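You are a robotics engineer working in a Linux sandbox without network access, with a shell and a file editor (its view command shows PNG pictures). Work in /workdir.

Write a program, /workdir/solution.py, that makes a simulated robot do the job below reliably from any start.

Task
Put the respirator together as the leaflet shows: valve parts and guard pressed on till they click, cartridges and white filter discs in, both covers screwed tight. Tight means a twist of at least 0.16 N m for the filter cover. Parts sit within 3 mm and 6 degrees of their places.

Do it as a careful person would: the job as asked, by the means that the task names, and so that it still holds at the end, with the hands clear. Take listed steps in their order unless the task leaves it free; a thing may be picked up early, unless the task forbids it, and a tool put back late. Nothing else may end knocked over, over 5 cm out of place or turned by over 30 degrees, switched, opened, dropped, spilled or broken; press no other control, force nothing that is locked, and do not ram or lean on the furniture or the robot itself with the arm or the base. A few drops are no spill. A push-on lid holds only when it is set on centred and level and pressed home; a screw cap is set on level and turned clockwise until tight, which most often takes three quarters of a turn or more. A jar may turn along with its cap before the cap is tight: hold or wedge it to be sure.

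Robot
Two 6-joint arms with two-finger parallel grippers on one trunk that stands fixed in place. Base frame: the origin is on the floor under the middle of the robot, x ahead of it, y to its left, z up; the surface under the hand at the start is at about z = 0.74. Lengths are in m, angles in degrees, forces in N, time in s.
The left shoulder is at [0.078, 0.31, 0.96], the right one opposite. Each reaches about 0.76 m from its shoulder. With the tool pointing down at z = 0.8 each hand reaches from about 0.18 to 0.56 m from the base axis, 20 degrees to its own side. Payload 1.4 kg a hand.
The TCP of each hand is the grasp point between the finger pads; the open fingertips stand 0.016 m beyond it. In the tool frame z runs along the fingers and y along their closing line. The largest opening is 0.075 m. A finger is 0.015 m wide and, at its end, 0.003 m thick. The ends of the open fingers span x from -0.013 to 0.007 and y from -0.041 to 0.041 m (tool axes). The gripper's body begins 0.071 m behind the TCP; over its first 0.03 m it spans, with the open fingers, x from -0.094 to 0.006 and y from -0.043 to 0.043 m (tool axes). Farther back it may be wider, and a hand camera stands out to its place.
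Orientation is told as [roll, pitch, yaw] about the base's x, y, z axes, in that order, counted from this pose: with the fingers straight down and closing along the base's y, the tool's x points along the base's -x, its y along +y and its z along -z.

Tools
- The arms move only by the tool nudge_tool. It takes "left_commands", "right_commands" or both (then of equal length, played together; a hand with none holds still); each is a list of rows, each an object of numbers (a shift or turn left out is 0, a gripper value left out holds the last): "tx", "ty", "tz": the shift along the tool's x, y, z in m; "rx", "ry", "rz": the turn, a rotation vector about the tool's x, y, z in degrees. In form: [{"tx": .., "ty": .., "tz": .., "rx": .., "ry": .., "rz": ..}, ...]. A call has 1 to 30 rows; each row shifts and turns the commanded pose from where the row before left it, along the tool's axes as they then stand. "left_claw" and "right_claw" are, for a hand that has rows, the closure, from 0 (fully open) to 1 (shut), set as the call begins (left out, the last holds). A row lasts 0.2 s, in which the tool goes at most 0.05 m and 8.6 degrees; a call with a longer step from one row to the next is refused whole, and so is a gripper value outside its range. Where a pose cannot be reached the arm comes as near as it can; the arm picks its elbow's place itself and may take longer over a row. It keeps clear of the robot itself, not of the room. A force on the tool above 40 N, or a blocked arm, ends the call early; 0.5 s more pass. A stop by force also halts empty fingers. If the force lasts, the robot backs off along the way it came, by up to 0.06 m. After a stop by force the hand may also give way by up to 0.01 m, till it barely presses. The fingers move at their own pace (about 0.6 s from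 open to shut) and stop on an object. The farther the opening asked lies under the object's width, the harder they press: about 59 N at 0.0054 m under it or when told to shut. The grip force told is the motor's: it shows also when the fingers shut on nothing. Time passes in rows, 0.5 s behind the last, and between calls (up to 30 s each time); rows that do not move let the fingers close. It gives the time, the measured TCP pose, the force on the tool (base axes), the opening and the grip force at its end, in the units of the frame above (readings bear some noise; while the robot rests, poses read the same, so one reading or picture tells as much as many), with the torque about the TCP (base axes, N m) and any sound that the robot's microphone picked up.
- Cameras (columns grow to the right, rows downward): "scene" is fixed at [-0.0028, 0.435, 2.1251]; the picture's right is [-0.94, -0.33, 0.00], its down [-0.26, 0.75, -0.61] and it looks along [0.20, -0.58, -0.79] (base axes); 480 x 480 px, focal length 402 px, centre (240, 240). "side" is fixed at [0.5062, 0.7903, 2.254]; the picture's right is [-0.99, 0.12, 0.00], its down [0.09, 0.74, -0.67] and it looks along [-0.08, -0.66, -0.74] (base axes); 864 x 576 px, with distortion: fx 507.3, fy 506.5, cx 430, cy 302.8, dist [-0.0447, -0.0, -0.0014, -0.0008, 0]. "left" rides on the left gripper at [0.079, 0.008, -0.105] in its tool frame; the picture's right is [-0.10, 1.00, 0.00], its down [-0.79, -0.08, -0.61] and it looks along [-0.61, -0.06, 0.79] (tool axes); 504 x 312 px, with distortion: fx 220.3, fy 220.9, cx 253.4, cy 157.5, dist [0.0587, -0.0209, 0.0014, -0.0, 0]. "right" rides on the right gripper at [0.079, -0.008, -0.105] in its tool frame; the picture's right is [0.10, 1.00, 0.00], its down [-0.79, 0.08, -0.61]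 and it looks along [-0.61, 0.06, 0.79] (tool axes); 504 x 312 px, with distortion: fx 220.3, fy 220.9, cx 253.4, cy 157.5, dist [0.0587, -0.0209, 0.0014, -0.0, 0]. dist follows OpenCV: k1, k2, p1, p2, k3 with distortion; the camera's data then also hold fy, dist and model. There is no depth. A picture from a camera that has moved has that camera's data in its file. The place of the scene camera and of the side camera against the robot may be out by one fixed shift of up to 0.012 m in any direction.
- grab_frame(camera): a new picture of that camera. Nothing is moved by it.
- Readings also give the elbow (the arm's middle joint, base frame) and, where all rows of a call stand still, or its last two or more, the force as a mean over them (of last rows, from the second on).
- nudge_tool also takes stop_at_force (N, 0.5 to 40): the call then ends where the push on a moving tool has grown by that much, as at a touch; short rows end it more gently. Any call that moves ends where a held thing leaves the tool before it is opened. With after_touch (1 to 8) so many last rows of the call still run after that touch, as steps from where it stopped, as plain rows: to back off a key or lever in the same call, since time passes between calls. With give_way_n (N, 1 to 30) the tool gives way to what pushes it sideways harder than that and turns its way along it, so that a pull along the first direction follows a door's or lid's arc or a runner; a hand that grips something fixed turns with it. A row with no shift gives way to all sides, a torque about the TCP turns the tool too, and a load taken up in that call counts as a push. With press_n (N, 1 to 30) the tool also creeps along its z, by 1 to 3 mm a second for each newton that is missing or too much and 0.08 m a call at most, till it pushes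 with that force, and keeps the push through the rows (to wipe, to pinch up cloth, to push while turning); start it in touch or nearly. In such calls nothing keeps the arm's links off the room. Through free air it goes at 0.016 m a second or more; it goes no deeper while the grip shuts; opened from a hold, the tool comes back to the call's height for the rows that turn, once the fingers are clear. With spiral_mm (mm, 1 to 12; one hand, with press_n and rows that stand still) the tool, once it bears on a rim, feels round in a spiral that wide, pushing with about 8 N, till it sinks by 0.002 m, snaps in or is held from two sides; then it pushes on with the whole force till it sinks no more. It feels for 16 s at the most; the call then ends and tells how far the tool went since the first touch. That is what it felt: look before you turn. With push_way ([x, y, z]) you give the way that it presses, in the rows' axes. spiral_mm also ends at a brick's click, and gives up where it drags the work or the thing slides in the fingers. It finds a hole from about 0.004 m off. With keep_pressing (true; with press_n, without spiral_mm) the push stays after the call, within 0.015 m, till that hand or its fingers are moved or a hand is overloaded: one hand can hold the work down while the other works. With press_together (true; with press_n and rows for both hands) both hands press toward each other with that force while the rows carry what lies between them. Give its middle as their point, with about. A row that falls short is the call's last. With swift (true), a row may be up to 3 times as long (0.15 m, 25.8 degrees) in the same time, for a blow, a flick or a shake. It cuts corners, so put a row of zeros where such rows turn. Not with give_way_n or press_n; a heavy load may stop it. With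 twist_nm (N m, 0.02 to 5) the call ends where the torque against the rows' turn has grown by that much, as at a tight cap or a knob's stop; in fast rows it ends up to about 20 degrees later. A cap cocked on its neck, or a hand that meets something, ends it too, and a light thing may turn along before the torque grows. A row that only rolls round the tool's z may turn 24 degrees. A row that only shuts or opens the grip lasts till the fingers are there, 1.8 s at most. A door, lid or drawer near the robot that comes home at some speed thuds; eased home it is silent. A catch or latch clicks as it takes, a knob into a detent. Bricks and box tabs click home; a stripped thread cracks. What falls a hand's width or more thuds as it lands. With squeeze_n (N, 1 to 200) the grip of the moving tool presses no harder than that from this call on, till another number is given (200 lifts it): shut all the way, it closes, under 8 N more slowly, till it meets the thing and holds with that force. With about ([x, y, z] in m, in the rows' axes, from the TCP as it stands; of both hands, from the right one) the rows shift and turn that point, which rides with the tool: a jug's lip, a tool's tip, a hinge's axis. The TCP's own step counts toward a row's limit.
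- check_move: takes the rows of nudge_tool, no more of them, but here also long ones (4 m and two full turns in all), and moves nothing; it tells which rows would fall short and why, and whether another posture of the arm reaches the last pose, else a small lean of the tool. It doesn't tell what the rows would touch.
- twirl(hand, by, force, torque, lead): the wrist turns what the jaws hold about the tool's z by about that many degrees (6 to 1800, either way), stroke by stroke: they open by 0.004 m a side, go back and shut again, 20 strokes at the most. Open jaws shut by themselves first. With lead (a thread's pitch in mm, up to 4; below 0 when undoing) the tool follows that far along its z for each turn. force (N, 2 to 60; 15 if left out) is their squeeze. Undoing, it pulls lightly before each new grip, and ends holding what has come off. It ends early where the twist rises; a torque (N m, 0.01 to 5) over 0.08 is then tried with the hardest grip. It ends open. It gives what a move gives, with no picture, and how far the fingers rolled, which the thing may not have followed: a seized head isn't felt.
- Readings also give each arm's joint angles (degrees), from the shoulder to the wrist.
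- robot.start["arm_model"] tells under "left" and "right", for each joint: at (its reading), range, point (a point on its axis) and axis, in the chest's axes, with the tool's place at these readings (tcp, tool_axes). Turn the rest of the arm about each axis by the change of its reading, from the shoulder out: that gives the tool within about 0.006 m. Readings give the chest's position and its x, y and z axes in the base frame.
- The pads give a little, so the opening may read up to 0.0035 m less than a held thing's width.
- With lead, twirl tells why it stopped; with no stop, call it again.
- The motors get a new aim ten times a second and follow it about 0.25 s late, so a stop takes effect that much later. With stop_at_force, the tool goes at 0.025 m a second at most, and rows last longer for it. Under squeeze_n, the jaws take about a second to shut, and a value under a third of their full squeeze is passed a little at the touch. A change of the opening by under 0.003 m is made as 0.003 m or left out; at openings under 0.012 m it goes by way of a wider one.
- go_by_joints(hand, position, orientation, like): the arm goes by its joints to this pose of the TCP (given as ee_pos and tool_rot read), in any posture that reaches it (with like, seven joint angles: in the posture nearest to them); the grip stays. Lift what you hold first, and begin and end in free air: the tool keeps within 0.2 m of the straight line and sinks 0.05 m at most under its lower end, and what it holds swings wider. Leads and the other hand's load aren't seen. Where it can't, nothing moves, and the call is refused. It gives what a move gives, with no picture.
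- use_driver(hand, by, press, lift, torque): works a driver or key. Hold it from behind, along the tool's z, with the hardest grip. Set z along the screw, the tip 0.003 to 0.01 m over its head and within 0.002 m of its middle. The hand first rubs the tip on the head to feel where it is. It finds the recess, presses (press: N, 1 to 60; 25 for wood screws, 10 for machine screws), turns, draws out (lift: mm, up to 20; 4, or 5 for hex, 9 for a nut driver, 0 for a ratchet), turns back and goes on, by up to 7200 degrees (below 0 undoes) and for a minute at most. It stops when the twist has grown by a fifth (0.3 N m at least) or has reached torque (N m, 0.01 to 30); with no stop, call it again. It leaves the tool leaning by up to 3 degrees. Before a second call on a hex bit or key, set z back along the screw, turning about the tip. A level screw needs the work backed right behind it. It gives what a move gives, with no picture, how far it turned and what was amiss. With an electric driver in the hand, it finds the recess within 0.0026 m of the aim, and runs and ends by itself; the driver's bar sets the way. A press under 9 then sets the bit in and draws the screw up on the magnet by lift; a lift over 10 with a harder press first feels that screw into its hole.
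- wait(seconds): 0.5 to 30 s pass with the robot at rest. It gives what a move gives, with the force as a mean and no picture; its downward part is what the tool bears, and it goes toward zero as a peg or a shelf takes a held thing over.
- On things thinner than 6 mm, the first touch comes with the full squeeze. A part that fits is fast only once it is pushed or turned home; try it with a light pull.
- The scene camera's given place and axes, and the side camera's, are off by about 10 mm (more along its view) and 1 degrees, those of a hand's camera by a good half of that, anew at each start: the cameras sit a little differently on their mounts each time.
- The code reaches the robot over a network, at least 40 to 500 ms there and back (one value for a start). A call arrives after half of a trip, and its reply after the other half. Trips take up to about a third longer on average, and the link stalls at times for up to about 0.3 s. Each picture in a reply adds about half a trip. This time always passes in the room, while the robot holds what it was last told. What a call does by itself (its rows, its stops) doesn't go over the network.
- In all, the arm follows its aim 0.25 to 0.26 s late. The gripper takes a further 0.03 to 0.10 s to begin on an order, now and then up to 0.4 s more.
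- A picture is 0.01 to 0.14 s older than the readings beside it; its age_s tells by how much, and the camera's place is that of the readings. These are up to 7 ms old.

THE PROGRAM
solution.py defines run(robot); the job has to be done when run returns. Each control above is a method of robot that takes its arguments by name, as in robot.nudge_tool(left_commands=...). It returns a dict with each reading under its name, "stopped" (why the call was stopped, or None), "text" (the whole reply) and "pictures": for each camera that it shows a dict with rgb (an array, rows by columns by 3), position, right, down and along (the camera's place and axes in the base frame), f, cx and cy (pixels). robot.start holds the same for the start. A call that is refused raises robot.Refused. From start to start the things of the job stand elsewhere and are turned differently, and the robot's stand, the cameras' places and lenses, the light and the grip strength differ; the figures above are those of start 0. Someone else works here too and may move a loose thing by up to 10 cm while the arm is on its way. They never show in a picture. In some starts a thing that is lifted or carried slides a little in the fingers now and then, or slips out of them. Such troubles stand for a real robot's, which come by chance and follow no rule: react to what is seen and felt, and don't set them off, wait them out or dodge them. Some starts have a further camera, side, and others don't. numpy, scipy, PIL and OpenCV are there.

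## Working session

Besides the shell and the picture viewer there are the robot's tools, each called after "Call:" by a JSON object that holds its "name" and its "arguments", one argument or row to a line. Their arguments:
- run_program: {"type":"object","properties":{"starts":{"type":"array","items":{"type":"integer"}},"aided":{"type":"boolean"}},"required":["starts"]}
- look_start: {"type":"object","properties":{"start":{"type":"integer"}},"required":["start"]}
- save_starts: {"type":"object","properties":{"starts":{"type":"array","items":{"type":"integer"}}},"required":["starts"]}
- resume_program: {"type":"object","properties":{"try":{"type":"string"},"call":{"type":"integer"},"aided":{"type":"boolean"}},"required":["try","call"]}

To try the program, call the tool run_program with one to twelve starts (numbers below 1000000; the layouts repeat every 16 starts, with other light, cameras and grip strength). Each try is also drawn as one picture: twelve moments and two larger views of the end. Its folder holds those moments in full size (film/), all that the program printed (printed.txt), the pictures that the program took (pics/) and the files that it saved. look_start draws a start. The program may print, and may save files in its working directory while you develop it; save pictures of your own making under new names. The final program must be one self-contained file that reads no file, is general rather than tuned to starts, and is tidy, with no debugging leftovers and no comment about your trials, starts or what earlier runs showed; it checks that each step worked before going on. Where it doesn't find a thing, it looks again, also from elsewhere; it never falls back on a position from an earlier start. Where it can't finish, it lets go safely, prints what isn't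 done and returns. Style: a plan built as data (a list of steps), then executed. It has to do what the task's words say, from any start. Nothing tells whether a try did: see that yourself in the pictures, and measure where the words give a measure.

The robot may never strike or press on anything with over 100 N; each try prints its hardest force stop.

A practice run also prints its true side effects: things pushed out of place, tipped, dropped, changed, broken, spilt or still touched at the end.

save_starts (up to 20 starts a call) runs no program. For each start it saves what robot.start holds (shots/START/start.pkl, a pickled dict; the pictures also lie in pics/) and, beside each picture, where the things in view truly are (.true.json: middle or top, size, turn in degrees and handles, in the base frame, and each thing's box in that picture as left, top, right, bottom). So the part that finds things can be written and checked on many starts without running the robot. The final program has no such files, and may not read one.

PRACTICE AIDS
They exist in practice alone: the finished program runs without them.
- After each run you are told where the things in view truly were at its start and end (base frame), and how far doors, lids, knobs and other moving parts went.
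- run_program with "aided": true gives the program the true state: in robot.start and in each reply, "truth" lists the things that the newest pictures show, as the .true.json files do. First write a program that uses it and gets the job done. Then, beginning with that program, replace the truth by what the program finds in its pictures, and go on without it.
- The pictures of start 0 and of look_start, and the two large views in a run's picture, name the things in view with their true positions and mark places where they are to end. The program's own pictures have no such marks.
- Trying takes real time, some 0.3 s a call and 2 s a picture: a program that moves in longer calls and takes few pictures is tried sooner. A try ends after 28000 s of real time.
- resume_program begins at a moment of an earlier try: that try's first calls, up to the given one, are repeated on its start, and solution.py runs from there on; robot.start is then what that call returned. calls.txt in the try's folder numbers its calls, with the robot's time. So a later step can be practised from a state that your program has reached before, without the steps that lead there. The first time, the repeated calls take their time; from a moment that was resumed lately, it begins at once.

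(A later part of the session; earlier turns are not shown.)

```bash
cd /workdir && cat src/i_job.py
```

```text
# ---------------------------------------------------------------- handling the parts

CREEP = doubt(0.4, 0.4)                         # how a held part may shift between two looks
SLIDE = doubt((1, 1, 0.15), (0.2, 0.2, 1))      # how the facepiece may slide when it is touched
PRESS_FORCES = (9, 14, 19, 24, 28, 32, 35, 38)
CLICKING = ("seat", "orange", "guard", "blue")
# Where to try a part that does not go in: so many mm outward from the arm, and to the left.
TRIALS = ((0, 0), (0, 0), (-1.1, 0), (1.1, 0), (0, 1.3), (0, -1.3), (-1.6, 1.5), (-1.6, -1.5), (1.6, 1.5), (1.6, -1.5))
THREAD, PITCH = 720 * DEG, 3 * MM
TIGHT_TWIST = 0.3                               # N m, well over the 0.16 asked for
TIGHT_HEIGHT = 69.5                             # mm, of the foot of a cover that is screwed home


def has_lost(arm):
    return arm.held and arm.tool.opening < 0.3 * HANDLING[arm.held.kind].width * MM


def watch(scene, arm, *parts):
    """Looks how the held part sits, and whether these others are still about where they were thought to be."""
    if has_lost(arm):
        raise Trouble(f"the {NAMES[arm.held.kind]} has slipped out")
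    if arm.held:
        arm.held.loosen(CREEP)
    shown = scene.look(arm)
    for part in parts + (arm.held,):
        found = scene.view.found.get(part)
        if found is None or shown[part] is None or shown[part] and found.mean() > 0.66:
            continue
        before, held = scene.belief.snapshot(), part is arm.held
        (part if held else part.parent or part).loosen(doubt(3, 5) if held else doubt((4, 4, 0.3), (0.3, 0.3, 5)))
        if not scene.view.measure(part, least=0.72 if held else 0.58, count=1.15 * found.sum()):
            scene.belief.restore(before)
            if held and not shown[part]:
                continue
            if found.mean() < 0.4 and not shown[part]:
                raise Trouble(f"the {NAMES[part.kind]} has moved")
        part.missed = 0


def take_aim(scene, arm, thing, aim, point, within):
    """Looks and turns the wrist by turns, until the shoulder alone would swing a point of the hand to the aim."""
    for _ in range(4):
        watch(scene, arm, thing)
        if arm.line_up(aim(), point, within):
            return


def come_round(scene, grip):
    """From just above a part, comes down round it and grips it. Fingers that land on it go up and try anew."""
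    arm, part, how = grip.arm, grip.part, grip.how
    clear = how.top - how.low
    for _ in range(3):
        arm.trim(grip_pose(grip, clear + 5), TIP, 1.5 * MM, 3 * MM, tries=4)
        take_aim(scene, arm, part, lambda: grip_pose(grip, clear - 1), TIP, min(how.gap / 4, 1.2) * MM)
        arm.sink(grip_pose(grip, clear - 2), TIP)
        for up in np.linspace(clear - 2, 0, int((clear - 2) / 8) + 2)[1:]:
            if arm.trim(grip_pose(grip, up), TIP, MM, (3 if up else 1.2) * MM, tries=3 if up else 5)[2] < -4 * MM:
                break
        watch(scene, arm, part)
        if norm(arm.miss(grip_pose(grip), TIP)) < 3.5 * MM:
            arm.send(still=9, opening=0, squeeze_n=how.squeeze)
            if not 0.35 * how.width < arm.tool.opening / MM < how.width + 4:
                break
            return
    part.missed += 1
    raise Trouble("the fingers do not get round the " + NAMES[part.kind])


def take(scene, grip):
    """Goes to a part, grips it and lifts it."""
    arm, part, how = grip.arm, grip.part, grip.how
    scene.park(scene.arms[OTHER[arm.hand]])
    arm.release = min((how.width + 2 * how.gap) * MM, FULL_OPENING)
    arm.travel(grip_pose(grip), opening=arm.release)
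    watch(scene, arm, part)
    for up, pace in ((35, 1), (8, 0.3)):
        arm.line(short_of(grip, up), pace=pace)
        watch(scene, arm, part)
    come_round(scene, grip)
    part.hand_to(arm.tool)
    part.loosen(doubt((0.7, 1.5, 0.7), 3 if how.width < 35 else 1))
    arm.held, part.site = part, None
    watch(scene, arm)
    arm.rise(arm.tool.pose.t[2] + 0.055, pace=0.4)
    watch(scene, arm)


def let_go(scene, arm, opening, onto):
    arm.relax()
    part, arm.held, arm.release = arm.held, None, opening
    part.hand_to(onto)
    arm.send(still=5, opening=opening)


def put_down(scene, arm, pose, z=HOVER_Z):
    """Sets the held part down on the board, with the hand at this pose."""
    part, inward = arm.held, np.r_[arm.pivot - pose.t[:2], 0] / arm.distance(pose.t)
    pose = max((pose.shifted(inward * way * MM) for way in range(0, 21, 4)),
               key=lambda each: min(arm.slack(each.shifted(12 * MM * UP)), 1))
    arm.travel(pose, z, pace=0.6)
    watch(scene, arm)
    arm.line(pose.shifted(12 * MM * UP), pace=0.5)
    watch(scene, arm)
    for up in (5, 0, -3):
        arm.trim(pose.shifted(up * MM * UP), TIP, 1.5 * MM, tries=3)
    let_go(scene, arm, arm.release, None)
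    part.loosen(doubt(3, 12 if abs(part.pose.R[2, 2]) < 0.99 else 4))
    scene.level(part, BOARD_Z)
    arm.rise()
    watch(scene, arm, part)


def unload(scene, arm, taker):
    """Frees a hand: the facepiece goes back to its place, another part to where 'taker' reaches it."""
    if arm.held is scene.face:
        put_down(scene, arm, scene.face_stood @ scene.face.local.inv(), arm.tool.pose.t[2])
    else:
        put_down(scene, arm, holding(arm, arm.held.local, *choose_rest(scene, arm, taker)))


def free_hands(scene):
    """Puts down what a hand still holds, after looking for what has moved."""
    for arm in scene.arms.values():
        if arm.held:
            if arm.held is not scene.face:
                scene.survey([part for part in scene.belief.parts if part.parent is None])
            unload(scene, arm, arm)


def make_handy(scene, sites, limit):
    """Moves the facepiece to where the arms reach these sites with ease."""
    for _ in range(3):
        shift = choose_shift(scene, sites, limit)
        if not shift:
            return
        grip, goal = shift
        scene.face_stood = scene.face.pose
        take(scene, grip)
        put_down(scene, grip.arm, goal @ scene.face.local.inv(), grip.arm.tool.pose.t[2])


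def place_on(scene, part, site):
    """How far a part is off the axis of a site, and the height of its foot, in mm."""
    off = (part.against(scene.face)[0].t - SITES[site]) / MM
    return norm(off[:2]), off[2]


def lower_in(scene, arm, site):
    """Brings the held part over a site and lowers it until it rests there."""
    part, face = arm.held, scene.face
    how = HANDLING[part.kind]
    near, inside = min(how.above, how.entry + 5), max(how.entry - 3, how.seated - 1)

    def at(z, aside=(0, 0)):
        point = face.pose(SITES[site] + UP * z * MM)
        return holding(arm, part.local, point + rot(UP * arm.bearing(point)) @ [*aside, 0] * MM)

    def descend(start, end, aside=(0, 0)):
        for z in np.linspace(start, end, int(np.ceil((start - end) / 5)) + 1)[1:]:
            miss = arm.trim(at(z, aside), part.local.t, 0.7 * MM, (2 if z > how.seated else 1) * MM, tries=3)
            watch(scene, arm, face)
            if miss[2] < -3 * MM:
                return

    arm.travel(at(how.above))
    watch(scene, arm, face)
    for up, pace in ((20, 1), (6, 0.25)):
        arm.line(arm.over(at((how.entry + how.seated) / 2), part.local.t, at(how.above + up)(part.local.t)), pace=pace)
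        watch(scene, arm, face)
    if part.missed > 2:
        raise Trouble(f"the {NAMES[part.kind]} has slipped")
    if how.above > near:
        arm.trim(at(how.above + 1), part.local.t, over=2.5 * MM)
        watch(scene, arm, face)
        descend(how.above, near + 4)
    for aside in TRIALS:
        arm.trim(at(near, aside), part.local.t, 2 * MM, 2.5 * MM, tries=4)
        take_aim(scene, arm, face, lambda: at(how.entry, aside), part.local.t, 0.45 * MM)
        arm.sink(at(inside), part.local.t)
        watch(scene, arm, face)
        if part.kind == "white":
            return
        if place_on(scene, part, site)[1] < how.entry - 1:
            descend(max(inside, how.seated), how.seated)
        for command in [arm.pushing(arm.tool.q, part.local.t, -force * UP) for force in (3, 5)]:
            arm.send_exactly(command)
        face.loosen(0.4 * SLIDE)
        watch(scene, arm, face)
        if place_on(scene, part, site)[1] < how.seated + how.leeway:
            return
        arm.relax()
    raise Trouble(f"the {NAMES[part.kind]} does not go into its place")


def press_home(scene, arm, site):
    """Pushes harder and harder until it clicks. The push slants toward the facepiece's middle, lest it tip."""
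    part, clicks = arm.held, scene.clicks
    if HANDLING[part.kind].squeeze < 20:
        arm.send(still=5, opening=0, squeeze_n=20)
    q, start = arm.tool.q, arm.tool.pose.t
    way = -UP - 0.2 * scene.face.pose.R @ SITES[site] / norm(SITES[site]) * (site in CUPS)
    force = 5
    for more in PRESS_FORCES:
        stop = arm.send([arm.pushing(q, part.local.t, way * each) for each in np.linspace(force, more, 4)[1:]],
                        still=3, may_stop=True)
        force = more * (not stop)
        if stop or scene.clicks > clicks or norm(arm.tool.pose.t - start) > 0.025:
            break
    if force:
        arm.send([arm.pushing(q, part.local.t, way * each) for each in np.linspace(force, 0, 6)[1:]], still=2, may_stop=True)
    scene.face.loosen(3 * SLIDE)
    if scene.clicks == clicks:
        raise Trouble(f"the {NAMES[part.kind]} did not click")


def sweep(arm, start, centre, angle, push=0, step=STROKE_STEP, **options):
    """Turns the hand from a pose about the upright through a point, pushing down with so many N."""
    q, lag, commands = arm.tool.q, 0, []
    for part in np.linspace(0, angle, int(np.ceil(abs(angle) / step - 0.01)) + 1)[1:]:
        turn = rot(UP * part)
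        before, q = q, arm.tool.joints_for(Pose(centre + turn @ (start.t - centre), turn @ start.R))[0]
        lag = np.clip(lag + 2 * (q - before), -JOINT_LAG, JOINT_LAG)
        commands.append(arm.pushing(q + lag, TIP, -push * UP))
    return arm.send(commands, still=2, pace=1.12, **options)


def catch_thread(scene, arm, site):
    """An easy grip lets the cover settle level; after a first little turn it stays on."""
    cover = arm.held
    arm.send(still=4, opening=0, squeeze_n=TURNING.squeeze)
    cover.loosen(doubt(0.7, 2))
    watch(scene, arm, scene.face)
    cover.turned = 44 * DEG
    sweep(arm, arm.tool.pose, cover.pose.t, -cover.turned, push=4, step=4 * DEG)
    scene.face.loosen(doubt((2, 2, 0.15), (0.2, 0.2, 3)))


def disown(part, why):
    """Takes it that a part only lies loose on the facepiece."""
    part.hand_to(None)
    part.loosen(doubt(4, 6))
    part.site = None
    raise Trouble(f"the {NAMES[part.kind]} {why}")


def leave_on(scene, arm, site):
    """Lets go of the part at a site and checks that it sits there."""
    part, face = arm.held, scene.face
    how = HANDLING[part.kind]
    let_go(scene, arm, min((how.width + 10) * MM, FULL_OPENING), face)
    seated = Pose(SITES[site] + UP * how.seated * MM, turn_onto(part.local.R[:, 2], UP) @ part.local.R)
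    part.restart(seated, doubt((3, 3, 0.4) if part.kind == "white" else (0.6, 0.6, 3), 2), face)
    face.loosen(SLIDE)
    part.site, part.missed = site, 0
    watch(scene, arm, face)
    arm.rise()
    watch(scene, arm, face)
    off, height = place_on(scene, part, site)
    if part.kind in CLICKING:
        part.restart(seated, doubt(0, 0), face)
    elif part.missed > 1 or off > 2.4 or height > how.seated + how.leeway:
        disown(part, "does not sit in its place")
    elif part.kind == "cover":
        part.restart(seated, doubt((0.2, 0.2, 0.7), 0.2), face)
    else:
        part.restart(Pose([*part.local.t[:2], seated.t[2]]), doubt(0, 0), face)
    part.firm = part.kind != "cover"


def fit(scene, step):
    """Fits one part of a kind, or at least brings it nearer to that."""
    free = [site for site in step.sites if all(part.kind != step.kind for part in scene.fitted(site))]
    free_hands(scene)
    scene.survey([part for part in scene.parts if not part.site and (part.seen or part.kind in (step.kind, "facepiece"))])
    scene.settle()
    make_handy(scene, step.sites, 0.5 if any(part.kind == "white" and part.site for part in scene.parts) else 0.468)
    grip = choose_grip(scene, [part for part in scene.parts if part.kind == step.kind and not part.site], free)[0]
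    take(scene, grip)
    arm, part, how = grip.arm, grip.part, grip.how
    axis = part.local.R[:, 2]
    handy = part.missed < 3 and abs(axis[1]) < 0.2 and -3 < np.arctan2(-axis[0], -axis[2]) / DEG < how.steepest + 5
    sites = [site for site in free if handy and serves(scene, arm, part.local, how, site) > 0]
    if not sites:
        places = np.array([scene.face.pose(SITES[site]) for site in free])
        return unload(scene, arm, min(scene.arms.values(), key=lambda each: each.distance(places).min()))
    site = min(sites, key=lambda site: arm.distance(scene.face.pose(SITES[site])))
    scene.park(scene.arms[OTHER[arm.hand]])
    lower_in(scene, arm, site)
    if step.finish:
        step.finish(scene, arm, site)
    leave_on(scene, arm, site)


def leave_fork(scene, holder):
    """Draws a hand that lies low and flat back before it rises."""
    pose = holder.tool.pose
    if pose.R[2, 2] > -0.75 and pose.t[2] < HOVER_Z - 0.03 and not holder.held:
        back = -pose.R[:, 2] * [1, 1, 0]
        holder.send([Pose(0.05 * back / norm(back) + 0.015 * UP) @ holder.command], pace=0.3, may_stop=True)


def set_fork(scene, holder, fork, cover):
    """Slides a hand's open fingers round a cover from the side, without gripping it."""
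    holder.release = FULL_OPENING
    holder.travel(fork_pose(scene, *fork, 60), opening=FULL_OPENING)
    for back, pace in ((60, 0.7), (30, 0.4), (12, 0.2), (0, 0.2)):
        holder.line(fork_pose(scene, *fork, back), pace=pace)
        if back:
            watch(scene, holder, cover)
        holder.line_up(fork_pose(scene, *fork, back), TIP, 0.8 * MM, holder.tool.pose.R[:, 1:2].T)
    if norm(holder.miss(fork_pose(scene, *fork), TIP)) > 12 * MM:
        raise Trouble("the fork does not get round the cover")


def steady(holder):
    """Closes the fork lightly, so that the facepiece does not rock, and its white discs hop, when the other
    hand lets go."""
    holder.send(still=5, opening=0, squeeze_n=2, may_stop=True)


def stroke(scene, strokes, cover, other, undo=False):
    """Grips a cover, turns it, lets go and rises. Returns the angle, and how often the twist ended it."""
    arm, holder, face = strokes.arm, strokes.holder, scene.face
    first, last = (strokes.last, strokes.first) if undo else (strokes.first, strokes.last)
    grip = Grip(0, arm, cover, None, TURNING, first, strokes.lean)
    ready = grip_pose(grip, TURNING.top - TURNING.low + 9)
    back = rotvec(arm.tool.pose.R @ ready.R.T)[2]
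    if abs(back) > 10 * DEG:
        turn, centre = rot(UP * back), ready(TIP)
        sweep(arm, Pose(centre + turn @ (ready.t - centre), turn @ ready.R), centre, -back, step=8 * DEG)
    arm.line(short_of(grip, 9), pace=0.4)
    watch(scene, arm, cover)
    come_round(scene, grip)
    hard = undo or cover.turned + first - last > THREAD - 20 * DEG
    if hard:
        arm.send(still=4, opening=0, squeeze_n=30)
        holder.send(still=3, opening=FULL_OPENING)      # a closed fork would undo the other cover
    start, gripped, forked = arm.tool.pose, cover.against(arm.tool)[0], other.against(holder.tool)[0]
    angle, stops, turn, step = 0, 0, last - first, STROKE_STEP
    while stops < 2 and abs(turn) > 15 * DEG:
        stop = sweep(arm, arm.tool.pose, arm.tool.pose(gripped.t), turn, 4, step, may_stop=True,
                     **{} if undo else {"twist_nm": TIGHT_TWIST})
        arm.relax()
        angle = -rotvec(arm.tool.pose.R @ start.R.T)[2]
        if "torque" not in str(stop):
            stops = 0
            break
        stops, turn, step = stops + 1, max(last - first + angle, -30 * DEG), 2 * DEG
    cover.turned += angle
    cover.loosen(doubt((0, 0, abs(angle) / (2 * np.pi) * PITCH / MM), 0))
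    face.loosen(doubt((8, 8, 0.5), (0.5, 0.5, 6)))
    scene.belief.observe(cover, arm.tool, gripped, np.eye(6)[:2] / MM)
    scene.belief.observe(other, holder.tool, forked, np.eye(6)[1:2] / (4 * MM))
    if hard:
        steady(holder)
    arm.send(still=4, opening=FULL_OPENING)
    clear = arm.tool.pose
    for up in (8, 16, 25):
        arm.trim(clear.shifted(UP * up * MM), TIP, 2 * MM, 4 * MM, tries=2)
    return angle, stops


def tighten(scene, step):
    """Screws a cover on, stroke by stroke, while the other hand keeps the facepiece from turning along."""
    free_hands(scene)
    scene.survey([scene.face] + scene.covers)
    plans = [(choose_strokes(scene, cover.site), cover) for cover in scene.covers if not cover.tight]
    if not any(plan[0] for plan in plans):
        make_handy(scene, CUPS, 0.44)
        raise Trouble("the facepiece had to be moved for the hands to get at the cover")
    strokes, cover = min((plan for plan in plans if plan[0]), key=lambda plan: plan[0].score)
    arm, holder, other = strokes.arm, strokes.holder, next(each for each in scene.covers if each is not cover)
    scene.park(holder)
    arm.release = FULL_OPENING
    arm.travel(at_site(scene, cover.site, TURNING_Z, strokes.first, strokes.lean), opening=FULL_OPENING)
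    watch(scene, arm, cover, other)
    set_fork(scene, holder, strokes.fork, other)
    steady(holder)
    stops = 0
    while stops < 2:
        if cover.turned > THREAD + 400 * DEG:
            disown(cover, "has not caught its thread")
        angle, stopped = stroke(scene, strokes, cover, other)
        if not stopped and angle < 15 * DEG:
            raise Trouble("the hand does not turn")
        stops = stopped and stopped + stops * (angle < 25 * DEG)
    watch(scene, arm, cover)
    if place_on(scene, cover, cover.site)[1] > TIGHT_HEIGHT + 3.5:
        for _ in range(int(cover.turned / (strokes.first - strokes.last)) + 2):
            stroke(scene, strokes, cover, other, undo=True)
        disown(cover, "was cocked")
    cover.restart(Pose(SITES[cover.site] + UP * TIGHT_HEIGHT * MM), doubt((0.2, 0.2, 0.7), 0.2), scene.face)
    cover.tight = True
    arm.rise()
    holder.send(still=4, opening=FULL_OPENING)
    scene.level(scene.face, BOARD_Z)
    leave_fork(scene, holder)
    scene.park(holder)


def recover(scene):
    """Brings both hands into free air, holding only what they still have."""
    scene.face.loosen(3 * SLIDE)
    for arm in sorted(scene.arms.values(), key=lambda arm: arm.tool.pose.R[2, 2]):
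        if has_lost(arm):
            arm.held.hand_to(None)
            arm.held.seen, arm.held = 0, None
        if not arm.held and arm.tool.pose.t[2] < HOVER_Z - 0.012:
            arm.send(still=5, opening=arm.release, may_stop=True)
        leave_fork(scene, arm)
        arm.rise()


# ---------------------------------------------------------------- the job

def find(scene, step):
    scene.board, scene.ground = find_furniture(scene.survey([scene.face], least=2 * len(LOOKOUTS)))
    scene.survey(scene.parts)


def done(scene, step):
    if step.skill is find:
        return scene.board is not None
    fitted = [part for part in scene.parts if part.kind == step.kind and part.site]
    return sum(part.tight or step.skill is fit for part in fitted) >= step.count


Step = namedtuple("Step", "text skill kind sites count finish", defaults=(None,) * 4)
PLAN = [
    Step("find the facepiece and the parts", find),
    Step("press the valve seat into the small port", fit, "seat", PORT, 1, press_home),
    Step("press the orange disc onto the seat's pin", fit, "orange", PORT, 1, press_home),
    Step("press the guard on", fit, "guard", PORT, 1, press_home),
    Step("press a blue disc onto the pin in one cup", fit, "blue", CUPS, 1, press_home),
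    Step("press a blue disc onto the pin in the other cup", fit, "blue", CUPS, 2, press_home),
    Step("put one cartridge in", fit, "cartridge", CUPS, 1),
    Step("put the other cartridge in", fit, "cartridge", CUPS, 2),
    Step("lay a white disc on one cartridge", fit, "white", CUPS, 1),
    Step("lay a white disc on the other cartridge", fit, "white", CUPS, 2),
    Step("set one cover on", fit, "cover", CUPS, 1, catch_thread),
    Step("set the other cover on", fit, "cover", CUPS, 2, catch_thread),
    Step("screw one cover tight", tighten, "cover", CUPS, 1),
    Step("screw the other cover tight", tighten, "cover", CUPS, 2),
]
TRIES = 10


def attempt(scene, text, skill, *arguments):
    try:
        skill(scene, *arguments)
    except (Trouble, scene.robot.Refused) as trouble:
        print(f"{text}: {trouble}")
        return False
    return True


def run(robot):
    scene, tries = Scene(robot), dict.fromkeys(PLAN, 0)
    while True:
        step = next((step for step in PLAN if not done(scene, step)), None)
        if step is None or tries[step] == TRIES:
            break
        tries[step] += 1
        if not attempt(scene, step.text, step.skill, step):
            any(attempt(scene, "get clear", recover) for _ in range(3))
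    for arm in scene.arms.values():
        for _ in range(3):
            if arm.held:
                attempt(scene, "put down what is in hand", unload, arm, arm)
        attempt(scene, "draw back", Scene.park, arm)
    left = [step.text for step in PLAN if not done(scene, step)]
    if scene.pops:
        left.append("keep the valve parts clicked in (one was heard to pop)")
    print("Not done: " + "; ".join(left) if left else "The respirator is put together.")
```

```bash
cd /workdir && cat dev/build.py dev/hooks.py dev/ed.py dev/res.py dev/replay.py; ls runs | tail -30; ls dev
```

```text
import glob,sys
def source(upto='z',extra=()):
    return '\n'.join(open(f).read() for f in sorted(glob.glob('/workdir/src/?_*.py')) if f.split('/')[-1][0]<=upto)+''.join('\n'+open(f).read() for f in extra)
def load(upto='z'):
    import types; m=types.ModuleType('S'); sys.modules['S']=m; open('/tmp/S.py','w').write(source(upto)); exec(compile(source(upto),'/tmp/S.py','exec'),m.__dict__); return m
if __name__=='__main__':
    open('/workdir/solution.py','w').write(source(sys.argv[1] if len(sys.argv)>1 else 'z',sys.argv[2:]))
import pickle,os,time,traceback,sys
np.set_printoptions(precision=1,suppress=True,linewidth=220)
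KIND={'respirator facepiece':'facepiece','valve seat':'seat','orange valve disc':'orange','valve guard':'guard','blue valve disc':'blue','filter cartridge':'cartridge','white filter disc':'white','filter cover':'cover'}
LOG=open('log.txt','w')
def note(*a): print(*a,file=LOG,flush=True)
class Spy:
    def __init__(s,robot): s.robot=robot; s.start=robot.start; s.Refused=robot.Refused; s.n=0; s.seen=[]; s.log=[('start',{},s.slim(robot.start))]; s.eat(robot.start)
    def slim(s,r):
        r=dict(r)
        if r.get('pictures'): r['pictures']={c:{**p,'rgb':cv2.imencode('.png',p['rgb'][...,::-1])[1].tobytes()} for c,p in r['pictures'].items()}
        return r
    def eat(s,r):
        if r.get('truth'): s.seen=r['truth']
    def __getattr__(s,name):
        f=getattr(s.robot,name)
        def g(**kw):
            try: r=f(**kw)
            except s.Refused as e: s.log.append((name,kw,{'refused':str(e)})); note('   REFUSED',name,e); raise
            s.n+=1; s.eat(r); s.log.append((name,kw,s.slim(r)))
            extra={k:v for k,v in r.items() if k not in('pictures','truth','text','taken','stops so far','time','chest position','chest axes') and not k.startswith(('left_','right_')) and 'joints allow' not in k and v is not None}
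            if extra and name!='check_move': note('   #%d'%s.n,name,extra)
            return r
        return g
    def save(s): pickle.dump(s.log,open('log.pkl','wb'))
def overlay(v,name,sc=2):
    im=cv2.resize(np.clip(255*(v.rgb/255)**0.75*(1-0.15*v.blind[...,None]),0,255).astype(np.uint8),None,fx=sc,fy=sc,interpolation=cv2.INTER_CUBIC)
    for p in v.belief.parts:
        pose=p.against(v.camera)[0]; X,n,s=v.outline(p,pose)
        if len(X):
            for u in v.project(pose(X)): cv2.circle(im,tuple(np.round((u+.5)*sc-.5).astype(int)),0,(255,0,0),-1)
    cv2.imwrite(name+'.jpg',im[::-1,::-1,::-1])
def truth_of(sc,part):
    c=[t for t in sc.robot.seen if KIND.get(t['name'])==part.kind]
    return min(c,key=lambda t:norm(t['centre']-part.middle)) if c else None
def f1(v): return '('+' '.join('%.1f'%x for x in v)+')'
def f0(v): return '('+' '.join('%.0f'%x for x in v)+')'
def yaw(R): return np.degrees(np.arctan2(R[1,0],R[0,0]))
def tilt(R): return np.degrees(np.arccos(min(1,R[2,2])))
def describe(sc,part):
    f=sc.face; t=truth_of(sc,part); tf=truth_of(sc,f); s=part.kind[:4]; rel=part.against(f)[0]
    site=min(SITES.values(),key=lambda x:norm(x[:2]-rel.t[:2]))
    if part is not f and norm(site[:2]-rel.t[:2])<0.015:
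        s+=' on'+f1((rel.t-site)*1000)+' t%.1f'%tilt(rel.R)
        if t and tf: s+=' true'+f1((rot(-UP*tf['yaw']*DEG)@(np.array(t['centre'])-tf['centre'])+[0,0,0.039-HEIGHT[part.kind]/2]-site)*1000)+' t%d'%t['tilt']+(' y%d'%((t['yaw']-tf['yaw'])%360) if part.kind=='cover' else '')
    else:
        s+=f0(part.middle*1000)+' t%.0f'%tilt(part.pose.R)+(' y%.0f'%yaw(part.pose.R) if part is f else '')
        if t: s+=' err'+f0((part.middle-t['centre'])*1000)+' t%d'%t['tilt']+(' y%d'%t['yaw'] if part is f else '')
    return s
SHARES={}
_measure=View.measure
def measure_(v,part,*a,**k):
    r=_measure(v,part,*a,**k)
    if not a: SHARES.setdefault(part,[]).append('-' if r is None else '%d%s'%(100*v.found[part].mean(),'' if r else '!'))
    return r
View.measure=measure_
_watch=watch
def watch(sc,arm,*parts,**k):
    SHARES.clear(); fr=sys._getframe(2); bad=True
    try: r=_watch(sc,arm,*parts,**k); bad=False; return r
    finally:
        note('#%d %s:%d %s'%(sc.robot.n,fr.f_code.co_name,fr.f_lineno,arm.hand[0]),' | '.join(describe(sc,p)+' s'+','.join(SHARES.get(p,[])) for p in parts+tuple(q for q in sc.parts if q not in parts and (q is arm.held or q.site and not q.firm))),'F'+f0(sc.reply.get(arm.hand+'_mean force',arm.reading('ft_force'))),'w%.1f'%(1000*arm.tool.opening))
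        if bad: overlay(sc.view,'v%04d'%sc.robot.n)
_look=Scene.look
def look_(sc,arm,search=False):
    r=_look(sc,arm,search)
    if search: note('#%d search %s'%(sc.robot.n,arm.hand[0]),' '.join('%s%d/%d'%(p.kind[:2],p.seen,p.missed) for p in sc.parts if not p.site))
    return r
Scene.look=look_
def traced(name,say=lambda *a,**k:''):
    f=globals()[name]
    def g(*a,**k):
        sc=next((x for x in a if isinstance(x,Scene)),None) or a[0].scene
        note('>> #%d %s'%(sc.robot.n,name),say(*a,**k),'t=%.0f real=%.0f'%(sc.reply['time'],time.time()-T0))
        if name in('fit','tighten'): STATES[sc.robot.n]=dump_state(sc)
        try: return f(*a,**k)
        except Trouble as e: note('!! #%d %s: %s'%(sc.robot.n,name,e)); raise
    globals()[name]=g; return f,g
T0=time.time(); STATES={}; RESUME=None
def dump_state(sc):
    F=sc.belief.frames; ix=lambda x:None if x is None else F.index(x)
    fr=[{k:(('@',v.t.copy(),v.R.copy()) if isinstance(v,Pose) else v) for k,v in vars(f).items() if k not in('belief','parent','camera','slot')} for f in F]
    return dict(cov=sc.belief.cov.copy(),fr=fr,par=[ix(f.parent) for f in F],held={h:ix(a.held) for h,a in sc.arms.items()},ground=sc.ground,cmd={h:(a.command.t,a.command.R,a.command_known) for h,a in sc.arms.items()})
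def load_state(sc,d):
    F=sc.belief.frames; sc.belief.cov=d['cov']; sc.ground=d['ground']; sc.board=Pose()
    for f,v,p in zip(F,d['fr'],d['par']):
        vars(f).update({k:Pose(x[1],x[2]) if isinstance(x,tuple) else x for k,x in v.items()}); f.parent=None if p is None else F[p]
    for h,a in sc.arms.items():
        a.held=None if d['held'][h] is None else F[d['held'][h]]; a.command=Pose(*d['cmd'][h][:2]); a.command_known=d['cmd'][h][2]
        note('resumed',h,'joints off',(inverse(h,read_pose(sc.reply,h))[0]-a.tool.q)/DEG)
swap=dict([traced('take',lambda sc,g:'%s %s lean %d turn %d cost %.1f'%(g.arm.hand,g.part.kind,g.lean,(g.heading-g.arm.bearing(g.part.pose.t))/DEG,g.cost)),
  traced('put_down',lambda sc,a,p,*z:f0(p.t*1000)),traced('lower_in',lambda sc,a,s:s+' in hand'+f1(a.held.local.t*1000)+f0(a.held.local.R[:,2]*57.3)),traced('press_home'),traced('catch_thread'),traced('set_fork'),traced('stroke',lambda sc,s,c,o,**k:'%s lean %d %d deg, turned %d fork %d'%(s.arm.hand,s.lean,(s.first-s.last)/DEG+.5,c.turned/DEG,s.fork[2])),traced('recover'),traced('find'),
  traced('fit',lambda sc,s:s.text),traced('tighten')])
PLAN=[s._replace(skill=swap.get(s.skill,s.skill),finish=swap.get(s.finish,s.finish)) for s in PLAN]
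_trim=Arm.trim
def trim_(arm,pose,point,*a,**k):
    n=arm.scene.robot.n; m0=arm.miss(pose,point); m=_trim(arm,pose,point,*a,**k); b=rot(-UP*arm.bearing(pose.t)); note('     trim',f1(b@m0*1000),'->',f1(b@m*1000),arm.scene.robot.n-n); return m
Arm.trim=trim_
def wrap_(name):
    f=getattr(Arm,name)
    def g(arm,pose,point,*a,**k):
        n=arm.scene.robot.n; m0=arm.miss(pose,point); r=f(arm,pose,point,*a,**k); b=rot(-UP*arm.bearing(pose.t))
        if arm.scene.robot.n>n: note('     '+name,f1(b@m0*1000),'->',f1(b@arm.miss(pose,point)*1000),arm.scene.robot.n-n)
        return r
    setattr(Arm,name,g)
wrap_('line_up'); wrap_('sink')
_send=Arm.send
def send_(arm,*a,**k):
    p=arm.tool.pose
    try: return _send(arm,*a,**k)
    finally:
        who=sys._getframe(1).f_code.co_name; sc=arm.scene; who=sys._getframe(2).f_code.co_name if who=='send2_' else who
        if who in('steady','press_home','sweep','come_round','catch_thread'):
            t=truth_of(sc,sc.face); note('     #%d %s'%(sc.robot.n,who),'F'+f1(sc.reply.get(arm.hand+'_mean force',arm.reading('ft_force'))),'Tz %.2f'%arm.reading('torque')[2],'moved'+f1((arm.tool.pose.t-p.t)*1000),'yaw %.0f'%yaw(arm.tool.pose.R@p.R.T),'w%.1f'%(1000*arm.tool.opening),'g%.0f'%arm.reading('grip_force'))
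Arm.send=send_
_exact=Arm.send_exactly
def exact_(arm,*a,**k):
    p=arm.tool.pose
    try: return _exact(arm,*a,**k)
    finally:
        who=sys._getframe(1).f_code.co_name; sc=arm.scene
        if who in('relax','lower_in'): note('     #%d %s'%(sc.robot.n,who),'F'+f1(arm.reading('ft_force')),'Tz %.2f'%arm.reading('torque')[2],'moved'+f1((arm.tool.pose.t-p.t)*1000),'yaw %.0f'%yaw(arm.tool.pose.R@p.R.T))
Arm.send_exactly=exact_
OPS=[]; DEPTH=[0]; SC=[]
def ident(x):
    sc=SC[0]
    if isinstance(x,Part): return ('@part',sc.parts.index(x))
    if isinstance(x,Tool): return ('@tool',x.hand)
    if isinstance(x,Arm): return ('@arm',x.hand)
    if isinstance(x,Belief): return ('@belief',0)
    if isinstance(x,Scene): return ('@scene',0)
    if isinstance(x,Pose): return ('@pose',x.t.copy(),x.R.copy())
    return x
def recorded(owner,name):
    f=getattr(owner,name) if owner else globals()[name]
    def g(*a,**k):
        if SC and not DEPTH[0]:
            sc=SC[0]; fr=sys._getframe(1)
            OPS.append((name,len(sc.robot.log),[ident(x) for x in a],k,[(p.site,p.seen,p.firm) for p in sc.parts],{h:ident(x.held) for h,x in sc.arms.items()},fr.f_code.co_name,fr.f_lineno))
        DEPTH[0]+=1
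        try: return f(*a,**k)
        finally: DEPTH[0]-=1
    if owner: setattr(owner,name,g)
    else: globals()[name]=g
for o,n in ((Frame,'loosen'),(Frame,'hand_to'),(Frame,'restart'),(Scene,'look'),(Scene,'level'),(Scene,'settle'),(Belief,'observe'),(None,'watch')): recorded(o,n)
_tloosen=Tool.loosen
_init=Scene.__init__
def init_(sc,robot):
    _init(sc,robot)
    if RESUME:
        import base64,zlib; load_state(sc,pickle.loads(zlib.decompress(base64.b85decode(RESUME))))
    STATES['first']=dump_state(sc); SC.append(sc)
Scene.__init__=init_
MAX_TROUBLES=6; TROUBLES=[]
_attempt=attempt
def attempt(sc,text,*a):
    ok=_attempt(sc,text,*a)
    if not ok: TROUBLES.append(text)
    if len(TROUBLES)>MAX_TROUBLES: raise KeyboardInterrupt
    return ok
_run=run
def run(robot):
    spy=Spy(robot)
    try: _run(spy)
    except KeyboardInterrupt: note("!! ABORTED"); print("ABORTED")
    except Exception: note(traceback.format_exc()); raise
    finally: note('END real=%.0f calls=%d'%(time.time()-T0,spy.n)); spy.save(); pickle.dump((OPS,SC[0].ground),open('ops.pkl','wb')); pickle.dump(STATES,open('states.pkl','wb'))
def edit(f,*pairs):
    s=open(f).read()
    for a,b in pairs:
        assert s.count(a)==1,(f,a[:60],s.count(a)); s=s.replace(a,b)
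    open(f,'w').write(s)
def between(f,a,b):
    s=open(f).read(); i=s.index(a); return s[i:s.index(b,i)]
"""res.py run call [extra.py] : builds solution.py so that it resumes this run at this call"""
import sys,os,pickle,base64,zlib; sys.path.insert(0,'/workdir/dev'); os.environ['FIRMW']='1'
RUN,n=sys.argv[1],int(sys.argv[2]); cache=f'/tmp/state_{RUN}_{n}.pkl'
if os.path.exists(f'/workdir/runs/{RUN}/states.pkl'): st=pickle.load(open(f'/workdir/runs/{RUN}/states.pkl','rb'))[n]
elif os.path.exists(cache): st=pickle.load(open(cache,'rb'))
else:
    from replay import *
    sc=replay(RUN,n)
    for p in sc.parts: p.firm=bool(p.site)
    src=open('/workdir/dev/jq.py').read(); exec(src[src.index('def track'):src.index('if __name__')])
    for h,a in sc.arms.items(): a.command=[c for k,_,c,_,_ in track(RUN,h) if k<=n][-1]; a.command_known=True
    st=dump_state(sc); pickle.dump(st,open(cache,'wb')); print([(p.kind,p.site,p.seen) for p in sc.parts])
import build
open('/workdir/solution.py','w').write(build.source('z',['/workdir/dev/hooks.py']+sys.argv[3:])+'\nRESUME=%r\n'%base64.b85encode(zlib.compress(pickle.dumps(st))))
"""replay.py run [upto] : re-runs the estimator on a logged try with the present sources; writes /tmp/rp_<run>.txt and .pkl"""
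import sys,os,pickle,io; sys.path.insert(0,'/workdir/dev')
import build; S=build.load('z')
src=open('/workdir/dev/hooks.py').read(); src=src[:src.index('_watch=watch')].replace("LOG=open('log.txt','w')","")
exec(src,S.__dict__); H=open('/workdir/dev/hooks.py').read(); exec(H[H.index('def dump_state'):H.index('swap=dict')],S.__dict__); S.note=lambda *a:None; from S import *
def replay(run,upto=10**9,each=None,out=None,since='first'):
    L=pickle.load(open(f'/workdir/runs/{run}/log.pkl','rb')); OPS,ground=pickle.load(open(f'/workdir/runs/{run}/ops.pkl','rb'))
    class R:
        start=L[0][2]; i=1; seen=[]; n=0
        def next(s):
            name,kw,r=L[s.i]; s.i+=1; s.n+='refused' not in r
            if r.get('truth'): s.seen=r['truth']
            return name,r
        def grab_frame(s,camera):
            name,r=s.next(); assert name=='grab_frame'; p=r['pictures'][camera]
            return {'pictures':{camera:{**p,'rgb':cv2.imdecode(np.frombuffer(p['rgb'],np.uint8),1)[...,::-1]}}}
        def any(s): return s.cur
    rb=R(); sc=Scene(rb); sc.ground=ground; rec=[]; fresh={}
    if run>='031' and (st:=pickle.load(open(f'/workdir/runs/{run}/states.pkl','rb'))[since])['ground'] is not None:
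        while since!='first' and rb.n<since:
            nm,r=rb.next()
            if 'time' in r: rb.cur=r; sc.call('any')
        load_state(sc,st)
    OPS=[o for o in OPS if o[1]>rb.i or since=='first']
    def obj(x):
        if isinstance(x,tuple) and x and isinstance(x[0],str) and x[0][0]=='@':
            return {'@part':lambda:sc.parts[x[1]],'@tool':lambda:sc.arms[x[1]].tool,'@arm':lambda:sc.arms[x[1]],'@scene':lambda:sc,'@belief':lambda:sc.belief,'@pose':lambda:Pose(x[1],x[2])}[x[0]]()
        return x
    for name,at,a,k,state,held,who,line in OPS:
        if sum('refused' not in x[2] for x in L[1:at])>=upto+(each is not None): break
        while rb.i<at:
            nm,r=rb.next()
            if 'time' in r: rb.cur=r; sc.call('any')
        if rb.n>upto: break
        a=[obj(x) for x in a]
        for p,st in zip(sc.parts,state):
            was=p.firm; p.site=st[0]; p.firm=st[2] if len(st)>2 else bool(p.site and p.kind!='cover' and fresh.get(p,0)<=0)
            if run<'031' and p.kind=='white' and p.site and not getattr(p,'pinned',0) and who not in('leave_on','let_go'):
                p.pinned=1; p.restart(Pose([*p.local.t[:2],0.0935]),doubt((0.7,0.7,0.2),0.2) if not os.environ.get('FIRMW') else doubt(0,0),sc.face)
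            if os.environ.get('FIRMW') and getattr(p,'pinned',0) and p.site: p.firm=True
        if run<'031' and os.environ.get('CALM') and who=='lower_in' and name=='loosen' and (h:=next(x.held for x in sc.arms.values() if x.held)).against(sc.face)[0].t[2]>{'cover':.082,'white':.097,'cartridge':.08,'guard':.06}.get(h.kind,0): continue
        for h,x in held.items(): sc.arms[h].held=obj(x)
        if name=='restart': fresh[a[0]]=2
        if name=='watch':
            SHARES.clear(); bad=''
            try: S.watch(*a,**k)
            except Trouble as e: bad=' !!'
            for p in fresh: fresh[p]-=1
            txt='#%d %s %s '%(rb.n,who,a[1].hand[0])+' | '.join(describe(sc,p)+' s'+','.join(SHARES.get(p,[])) for p in a[2:]+[q for q in sc.parts if q not in a[2:] and (q is a[1].held or who=='leave_on' and q.site and not q.firm)])+bad
            if out: print(txt,file=out,flush=True)
            if each: each(sc,who,a[1],a[2:]+[q for q in sc.parts if q not in a[2:] and (q is a[1].held or who=='leave_on' and q.site and not q.firm)],bad)
        else:
            getattr(a[0],name)(*a[1:],**k)
            if name=='look' and out: print('#%d search'%rb.n,' '.join('%s%d/%d'%(p.kind[:2],p.seen,p.missed) for p in sc.parts if not p.site),file=out,flush=True)
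    while rb.n<upto<10**9 and rb.i<len(L):
        nm,r=rb.next()
        if 'time' in r: rb.cur=r; sc.call('any')
    return sc
def true_rel(sc,part):
    t=truth_of(sc,part); tf=truth_of(sc,sc.face)
    if t and tf: return rot(-UP*tf['yaw']*DEG)@(np.array(t['centre'])-tf['centre'])+[0,0,0.039-HEIGHT[part.kind]/2]
def biases(run,upto=10**9):
    rows=[]
    def each(sc,who,arm,parts,bad):
        for p in parts:
            if p is not sc.face and p.parent is not None and (tr:=true_rel(sc,p)) is not None and tr[2]<0.105 and tr[2]>0.045:
                rel=p.against(sc.face)[0]; d=sc.face.pose.R@(rel(UP*HEIGHT[p.kind]/2)-UP*HEIGHT[p.kind]/2-tr); b=arm.bearing(p.pose.t)
                if truth_of(sc,sc.face)['tilt']==0: rows.append((p.kind,'held' if p is arm.held else 'on',arm.hand,rot(-UP*b)@d*1000,np.mean(sc.view.found.get(p,np.nan)),np.mean(sc.view.found.get(sc.face,np.nan))))
    replay(run,upto,each,open('/tmp/rp_%s.txt'%run,'w')); pickle.dump(rows,open('/tmp/rp_%s.pkl'%run,'wb')); return rows
def table(rows):
    for key in dict.fromkeys(r[:3] for r in rows):
        x=[r for r in rows if r[:3]==key]; d=np.array([r[3] for r in x]); print('%-9s %-4s %-5s n%3d  out/side/z'%(*key,len(x)),f1(d.mean(0)),'sd',f1(d.std(0)),'share min %.2f face %.2f'%(np.nanmin([r[4] for r in x]+[1]),np.nanmin([r[5] for r in x]+[1])))
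if __name__=='__main__':
    table(biases(sys.argv[1],int(sys.argv[2]) if len(sys.argv)>2 else 10**9))
035_start23
036_start23
037_start23
038_start23
039_start17
039_start20
039_start24
039_start25
039_start26
039_start27
039_start28
039_start29
039_start30
039_start31
040_start24
041_start24
042_start24
043_start27
044_start33
044_start36
044_start40
044_start41
044_start42
044_start43
044_start44
044_start45
044_start46
044_start47
045_start40
046_start46
D.pkl
a.png
an1.py
an2.py
ba.py
ba1.py
ba2.pkl
ba2.py
bias.py
bl.py
build.py
cal.py
cal.sh
cal2.sh
cam0.py
contr.py
contr2.py
crop.py
dl.py
dump.py
e0.png
e1.png
e2.png
e3.png
e4.png
e5.png
ed.py
fg.py
fing.pkl
fing.py
fing2.py
hooks.py
ikv.py
ikv2.py
ikv3.py
ikv4.py
ikv5.py
ikv6.py
jq.py
kfit.py
kin.py
kin0.py
lag.py
lg.sh
lib0.py
m1.py
m_left.png
m_right.png
mk.py
mont.py
mv.py
ov.py
p_ik.py
rel.py
replay.py
res.py
show.py
slips.py
t.py
t19.py
t23.py
t31.py
t32.py
t36.py
t37.py
t38.py
t39.py
t40.py
t41.py
t42.py
t43.py
t44.py
t45.py
t46.py
t47.py
t48.py
t49.py
t50.py
t51.py
t52.py
t53.py
t54.py
t55.py
t56.py
t57.py
t58.py
t59.py
t60.py
t61.py
t62.py
t63.py
t64.py
t_det.py
t_det2.py
t_ekf.py
t_face.py
t_plan.py
t_reach.py
t_ring.py
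t_str.py
t_sur.py
tg.sh
v1.py
v2.py
v3.py
v4.py
wh.py
wh2.py
wh3.py
wh4.py
x1.py
x2.py
x3.py
x_drop.py
x_far.py
x_far2.py
x_hop.py
x_land.py
x_play.py
x_snap.py
xlib.py
zoom1.py
```

```bash
cd /workdir && cat dev/t64.py; cat dev/lg.sh; cat dev/wh3.py; cat dev/t57.py
```

```text
"""t64.py run upto: errors of the parts after each look of the survey"""
from replay import *
H=open('/workdir/dev/hooks.py').read(); exec(H[H.index('def overlay'):H.index('def truth_of')])
run=sys.argv[1]; _l=Scene.look; want=list(map(int,sys.argv[3:]))
def look(sc,arm,search=False):
    SHARES.clear(); r=_l(sc,arm,search); s=''
    T=sc.robot.start['truth']
    for p in sc.belief.parts:
        t=min([t for t in T if KIND.get(t['name'])==p.kind],key=lambda t:norm(t['centre']-p.middle),default=None)
        if r[p] is not None and t: s+=' %s%s%s'%(p.kind[:2],f0((p.middle-t['centre'])*1000),'' if r[p] else '!')
    print(sc.robot.n,arm.hand[0],f1(arm.tool.error[:6]/DEG),s)
    if sc.robot.n in want: overlay(sc.view,'/tmp/o%d'%sc.robot.n,1.4)
    return r
Scene.look=look
replay(run,int(sys.argv[2]))
#!/bin/bash
# lg.sh run from to : log lines between call numbers
awk -v a=$2 -v b=$3 '{ if (match($0,/#[0-9]+/)) n=substr($0,RSTART+1,RLENGTH-1)+0; if (n>=a && n<=b) print }' /workdir/runs/$1/log.txt | sed -E 's/face\([^|]*err\([^)]*\) (t[0-9]+ y-?[0-9]+)/f \1/; s/lower_in/li/; s/^ +/ /' | cut -c1-${4:-170}
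"""wh3.py runs : true offsets of the whites (mm) at the phases of a try"""
import pickle,sys,re,numpy as np
for d in sys.argv[1:]:
    L=pickle.load(open(f'/workdir/runs/{d}/log.pkl','rb')); n=0; now={}; hist={}
    for name,kw,r in L[1:]:
        n+='refused' not in r
        T=r.get('truth') or []; f=[t for t in T if 'facep' in t['name']]
        if f and name=='grab_frame' and f[0]['tilt']<2:
            f=f[0]; a=np.radians(f['yaw']); R=np.array([[np.cos(a),np.sin(a)],[-np.sin(a),np.cos(a)]])
            for t in T:
                if 'white filter' in t['name'] and abs(t['centre'][2]-f['centre'][2]-0.056)<0.003:
                    p=R@(np.array(t['centre'][:2])-f['centre'][:2])*1000; k=int(p[0]<0); hist.setdefault(k,[]).append((n,p-[48*(1-2*k),10.3]))
    marks=[(int(m[1]),m[2]) for m in re.finditer(r'^>> #(\d+) (fit set one cover|fit set the other cover|tighten)',open(f'/workdir/runs/{d}/log.txt').read(),re.M)]+[(10**6,'end')]
    out=[]
    for k in sorted(hist):
        s=[]
        for m,_ in marks:
            h=[p for n,p in hist[k] if n<=m][-2:]
            s.append('%.1f'%np.linalg.norm(np.mean(h,0)) if h else '-')
        out.append(' '.join(s))
    print(d,' | '.join(out))
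"""t57.py tag 'stmts' runs: held cover's tilt vector (arm frame, deg) and place against the face, through lower_in"""
from replay import *
import S
exec(sys.argv[2],S.__dict__)
for run in sys.argv[3:]:
    ls=[l.split() for l in open(f'/workdir/runs/{run}/log.txt') if l.startswith('>> ')]
    since=int(next(l[1] for l in ls if ' '.join(l[2:6])=='fit set one cover')[1:])
    end=int(next((l[1] for l in ls if l[2]=='tighten'),ls[-1][1])[1:]); cur={}
    def each(sc,who,arm,parts,bad):
        p=arm.held
        if not p or p.kind!='cover' or who not in('lower_in','descend','take_aim','catch_thread') or parts[0] is not sc.face: return
        b=rot(-UP*arm.bearing(p.pose.t)); t=truth_of(sc,p); tf=truth_of(sc,sc.face)
        if not t or not tf: return
        rel=p.against(sc.face)[0]
        if rel.t[2]>0.09: return
        cur.setdefault(p,[]).append('%d %s z%.0f c%s f%s T%d/%d'%(sc.robot.n,who[:2],rel.t[2]*1000,f1((b@p.pose.R[:,2])[:2]/DEG),f1((b@sc.face.pose.R[:,2])[:2]/DEG),t['tilt'],tf['tilt']))
    try: replay(run,end,each,None,since)
    except Exception as e: print('err',e)
    for p,c in cur.items():
        k=next((i for i,x in enumerate(c) if ' lo ' in x),len(c)-1)
        print(run[-7:],' | '.join([c[max(k-1,0)],c[k],c[-1]]))
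```

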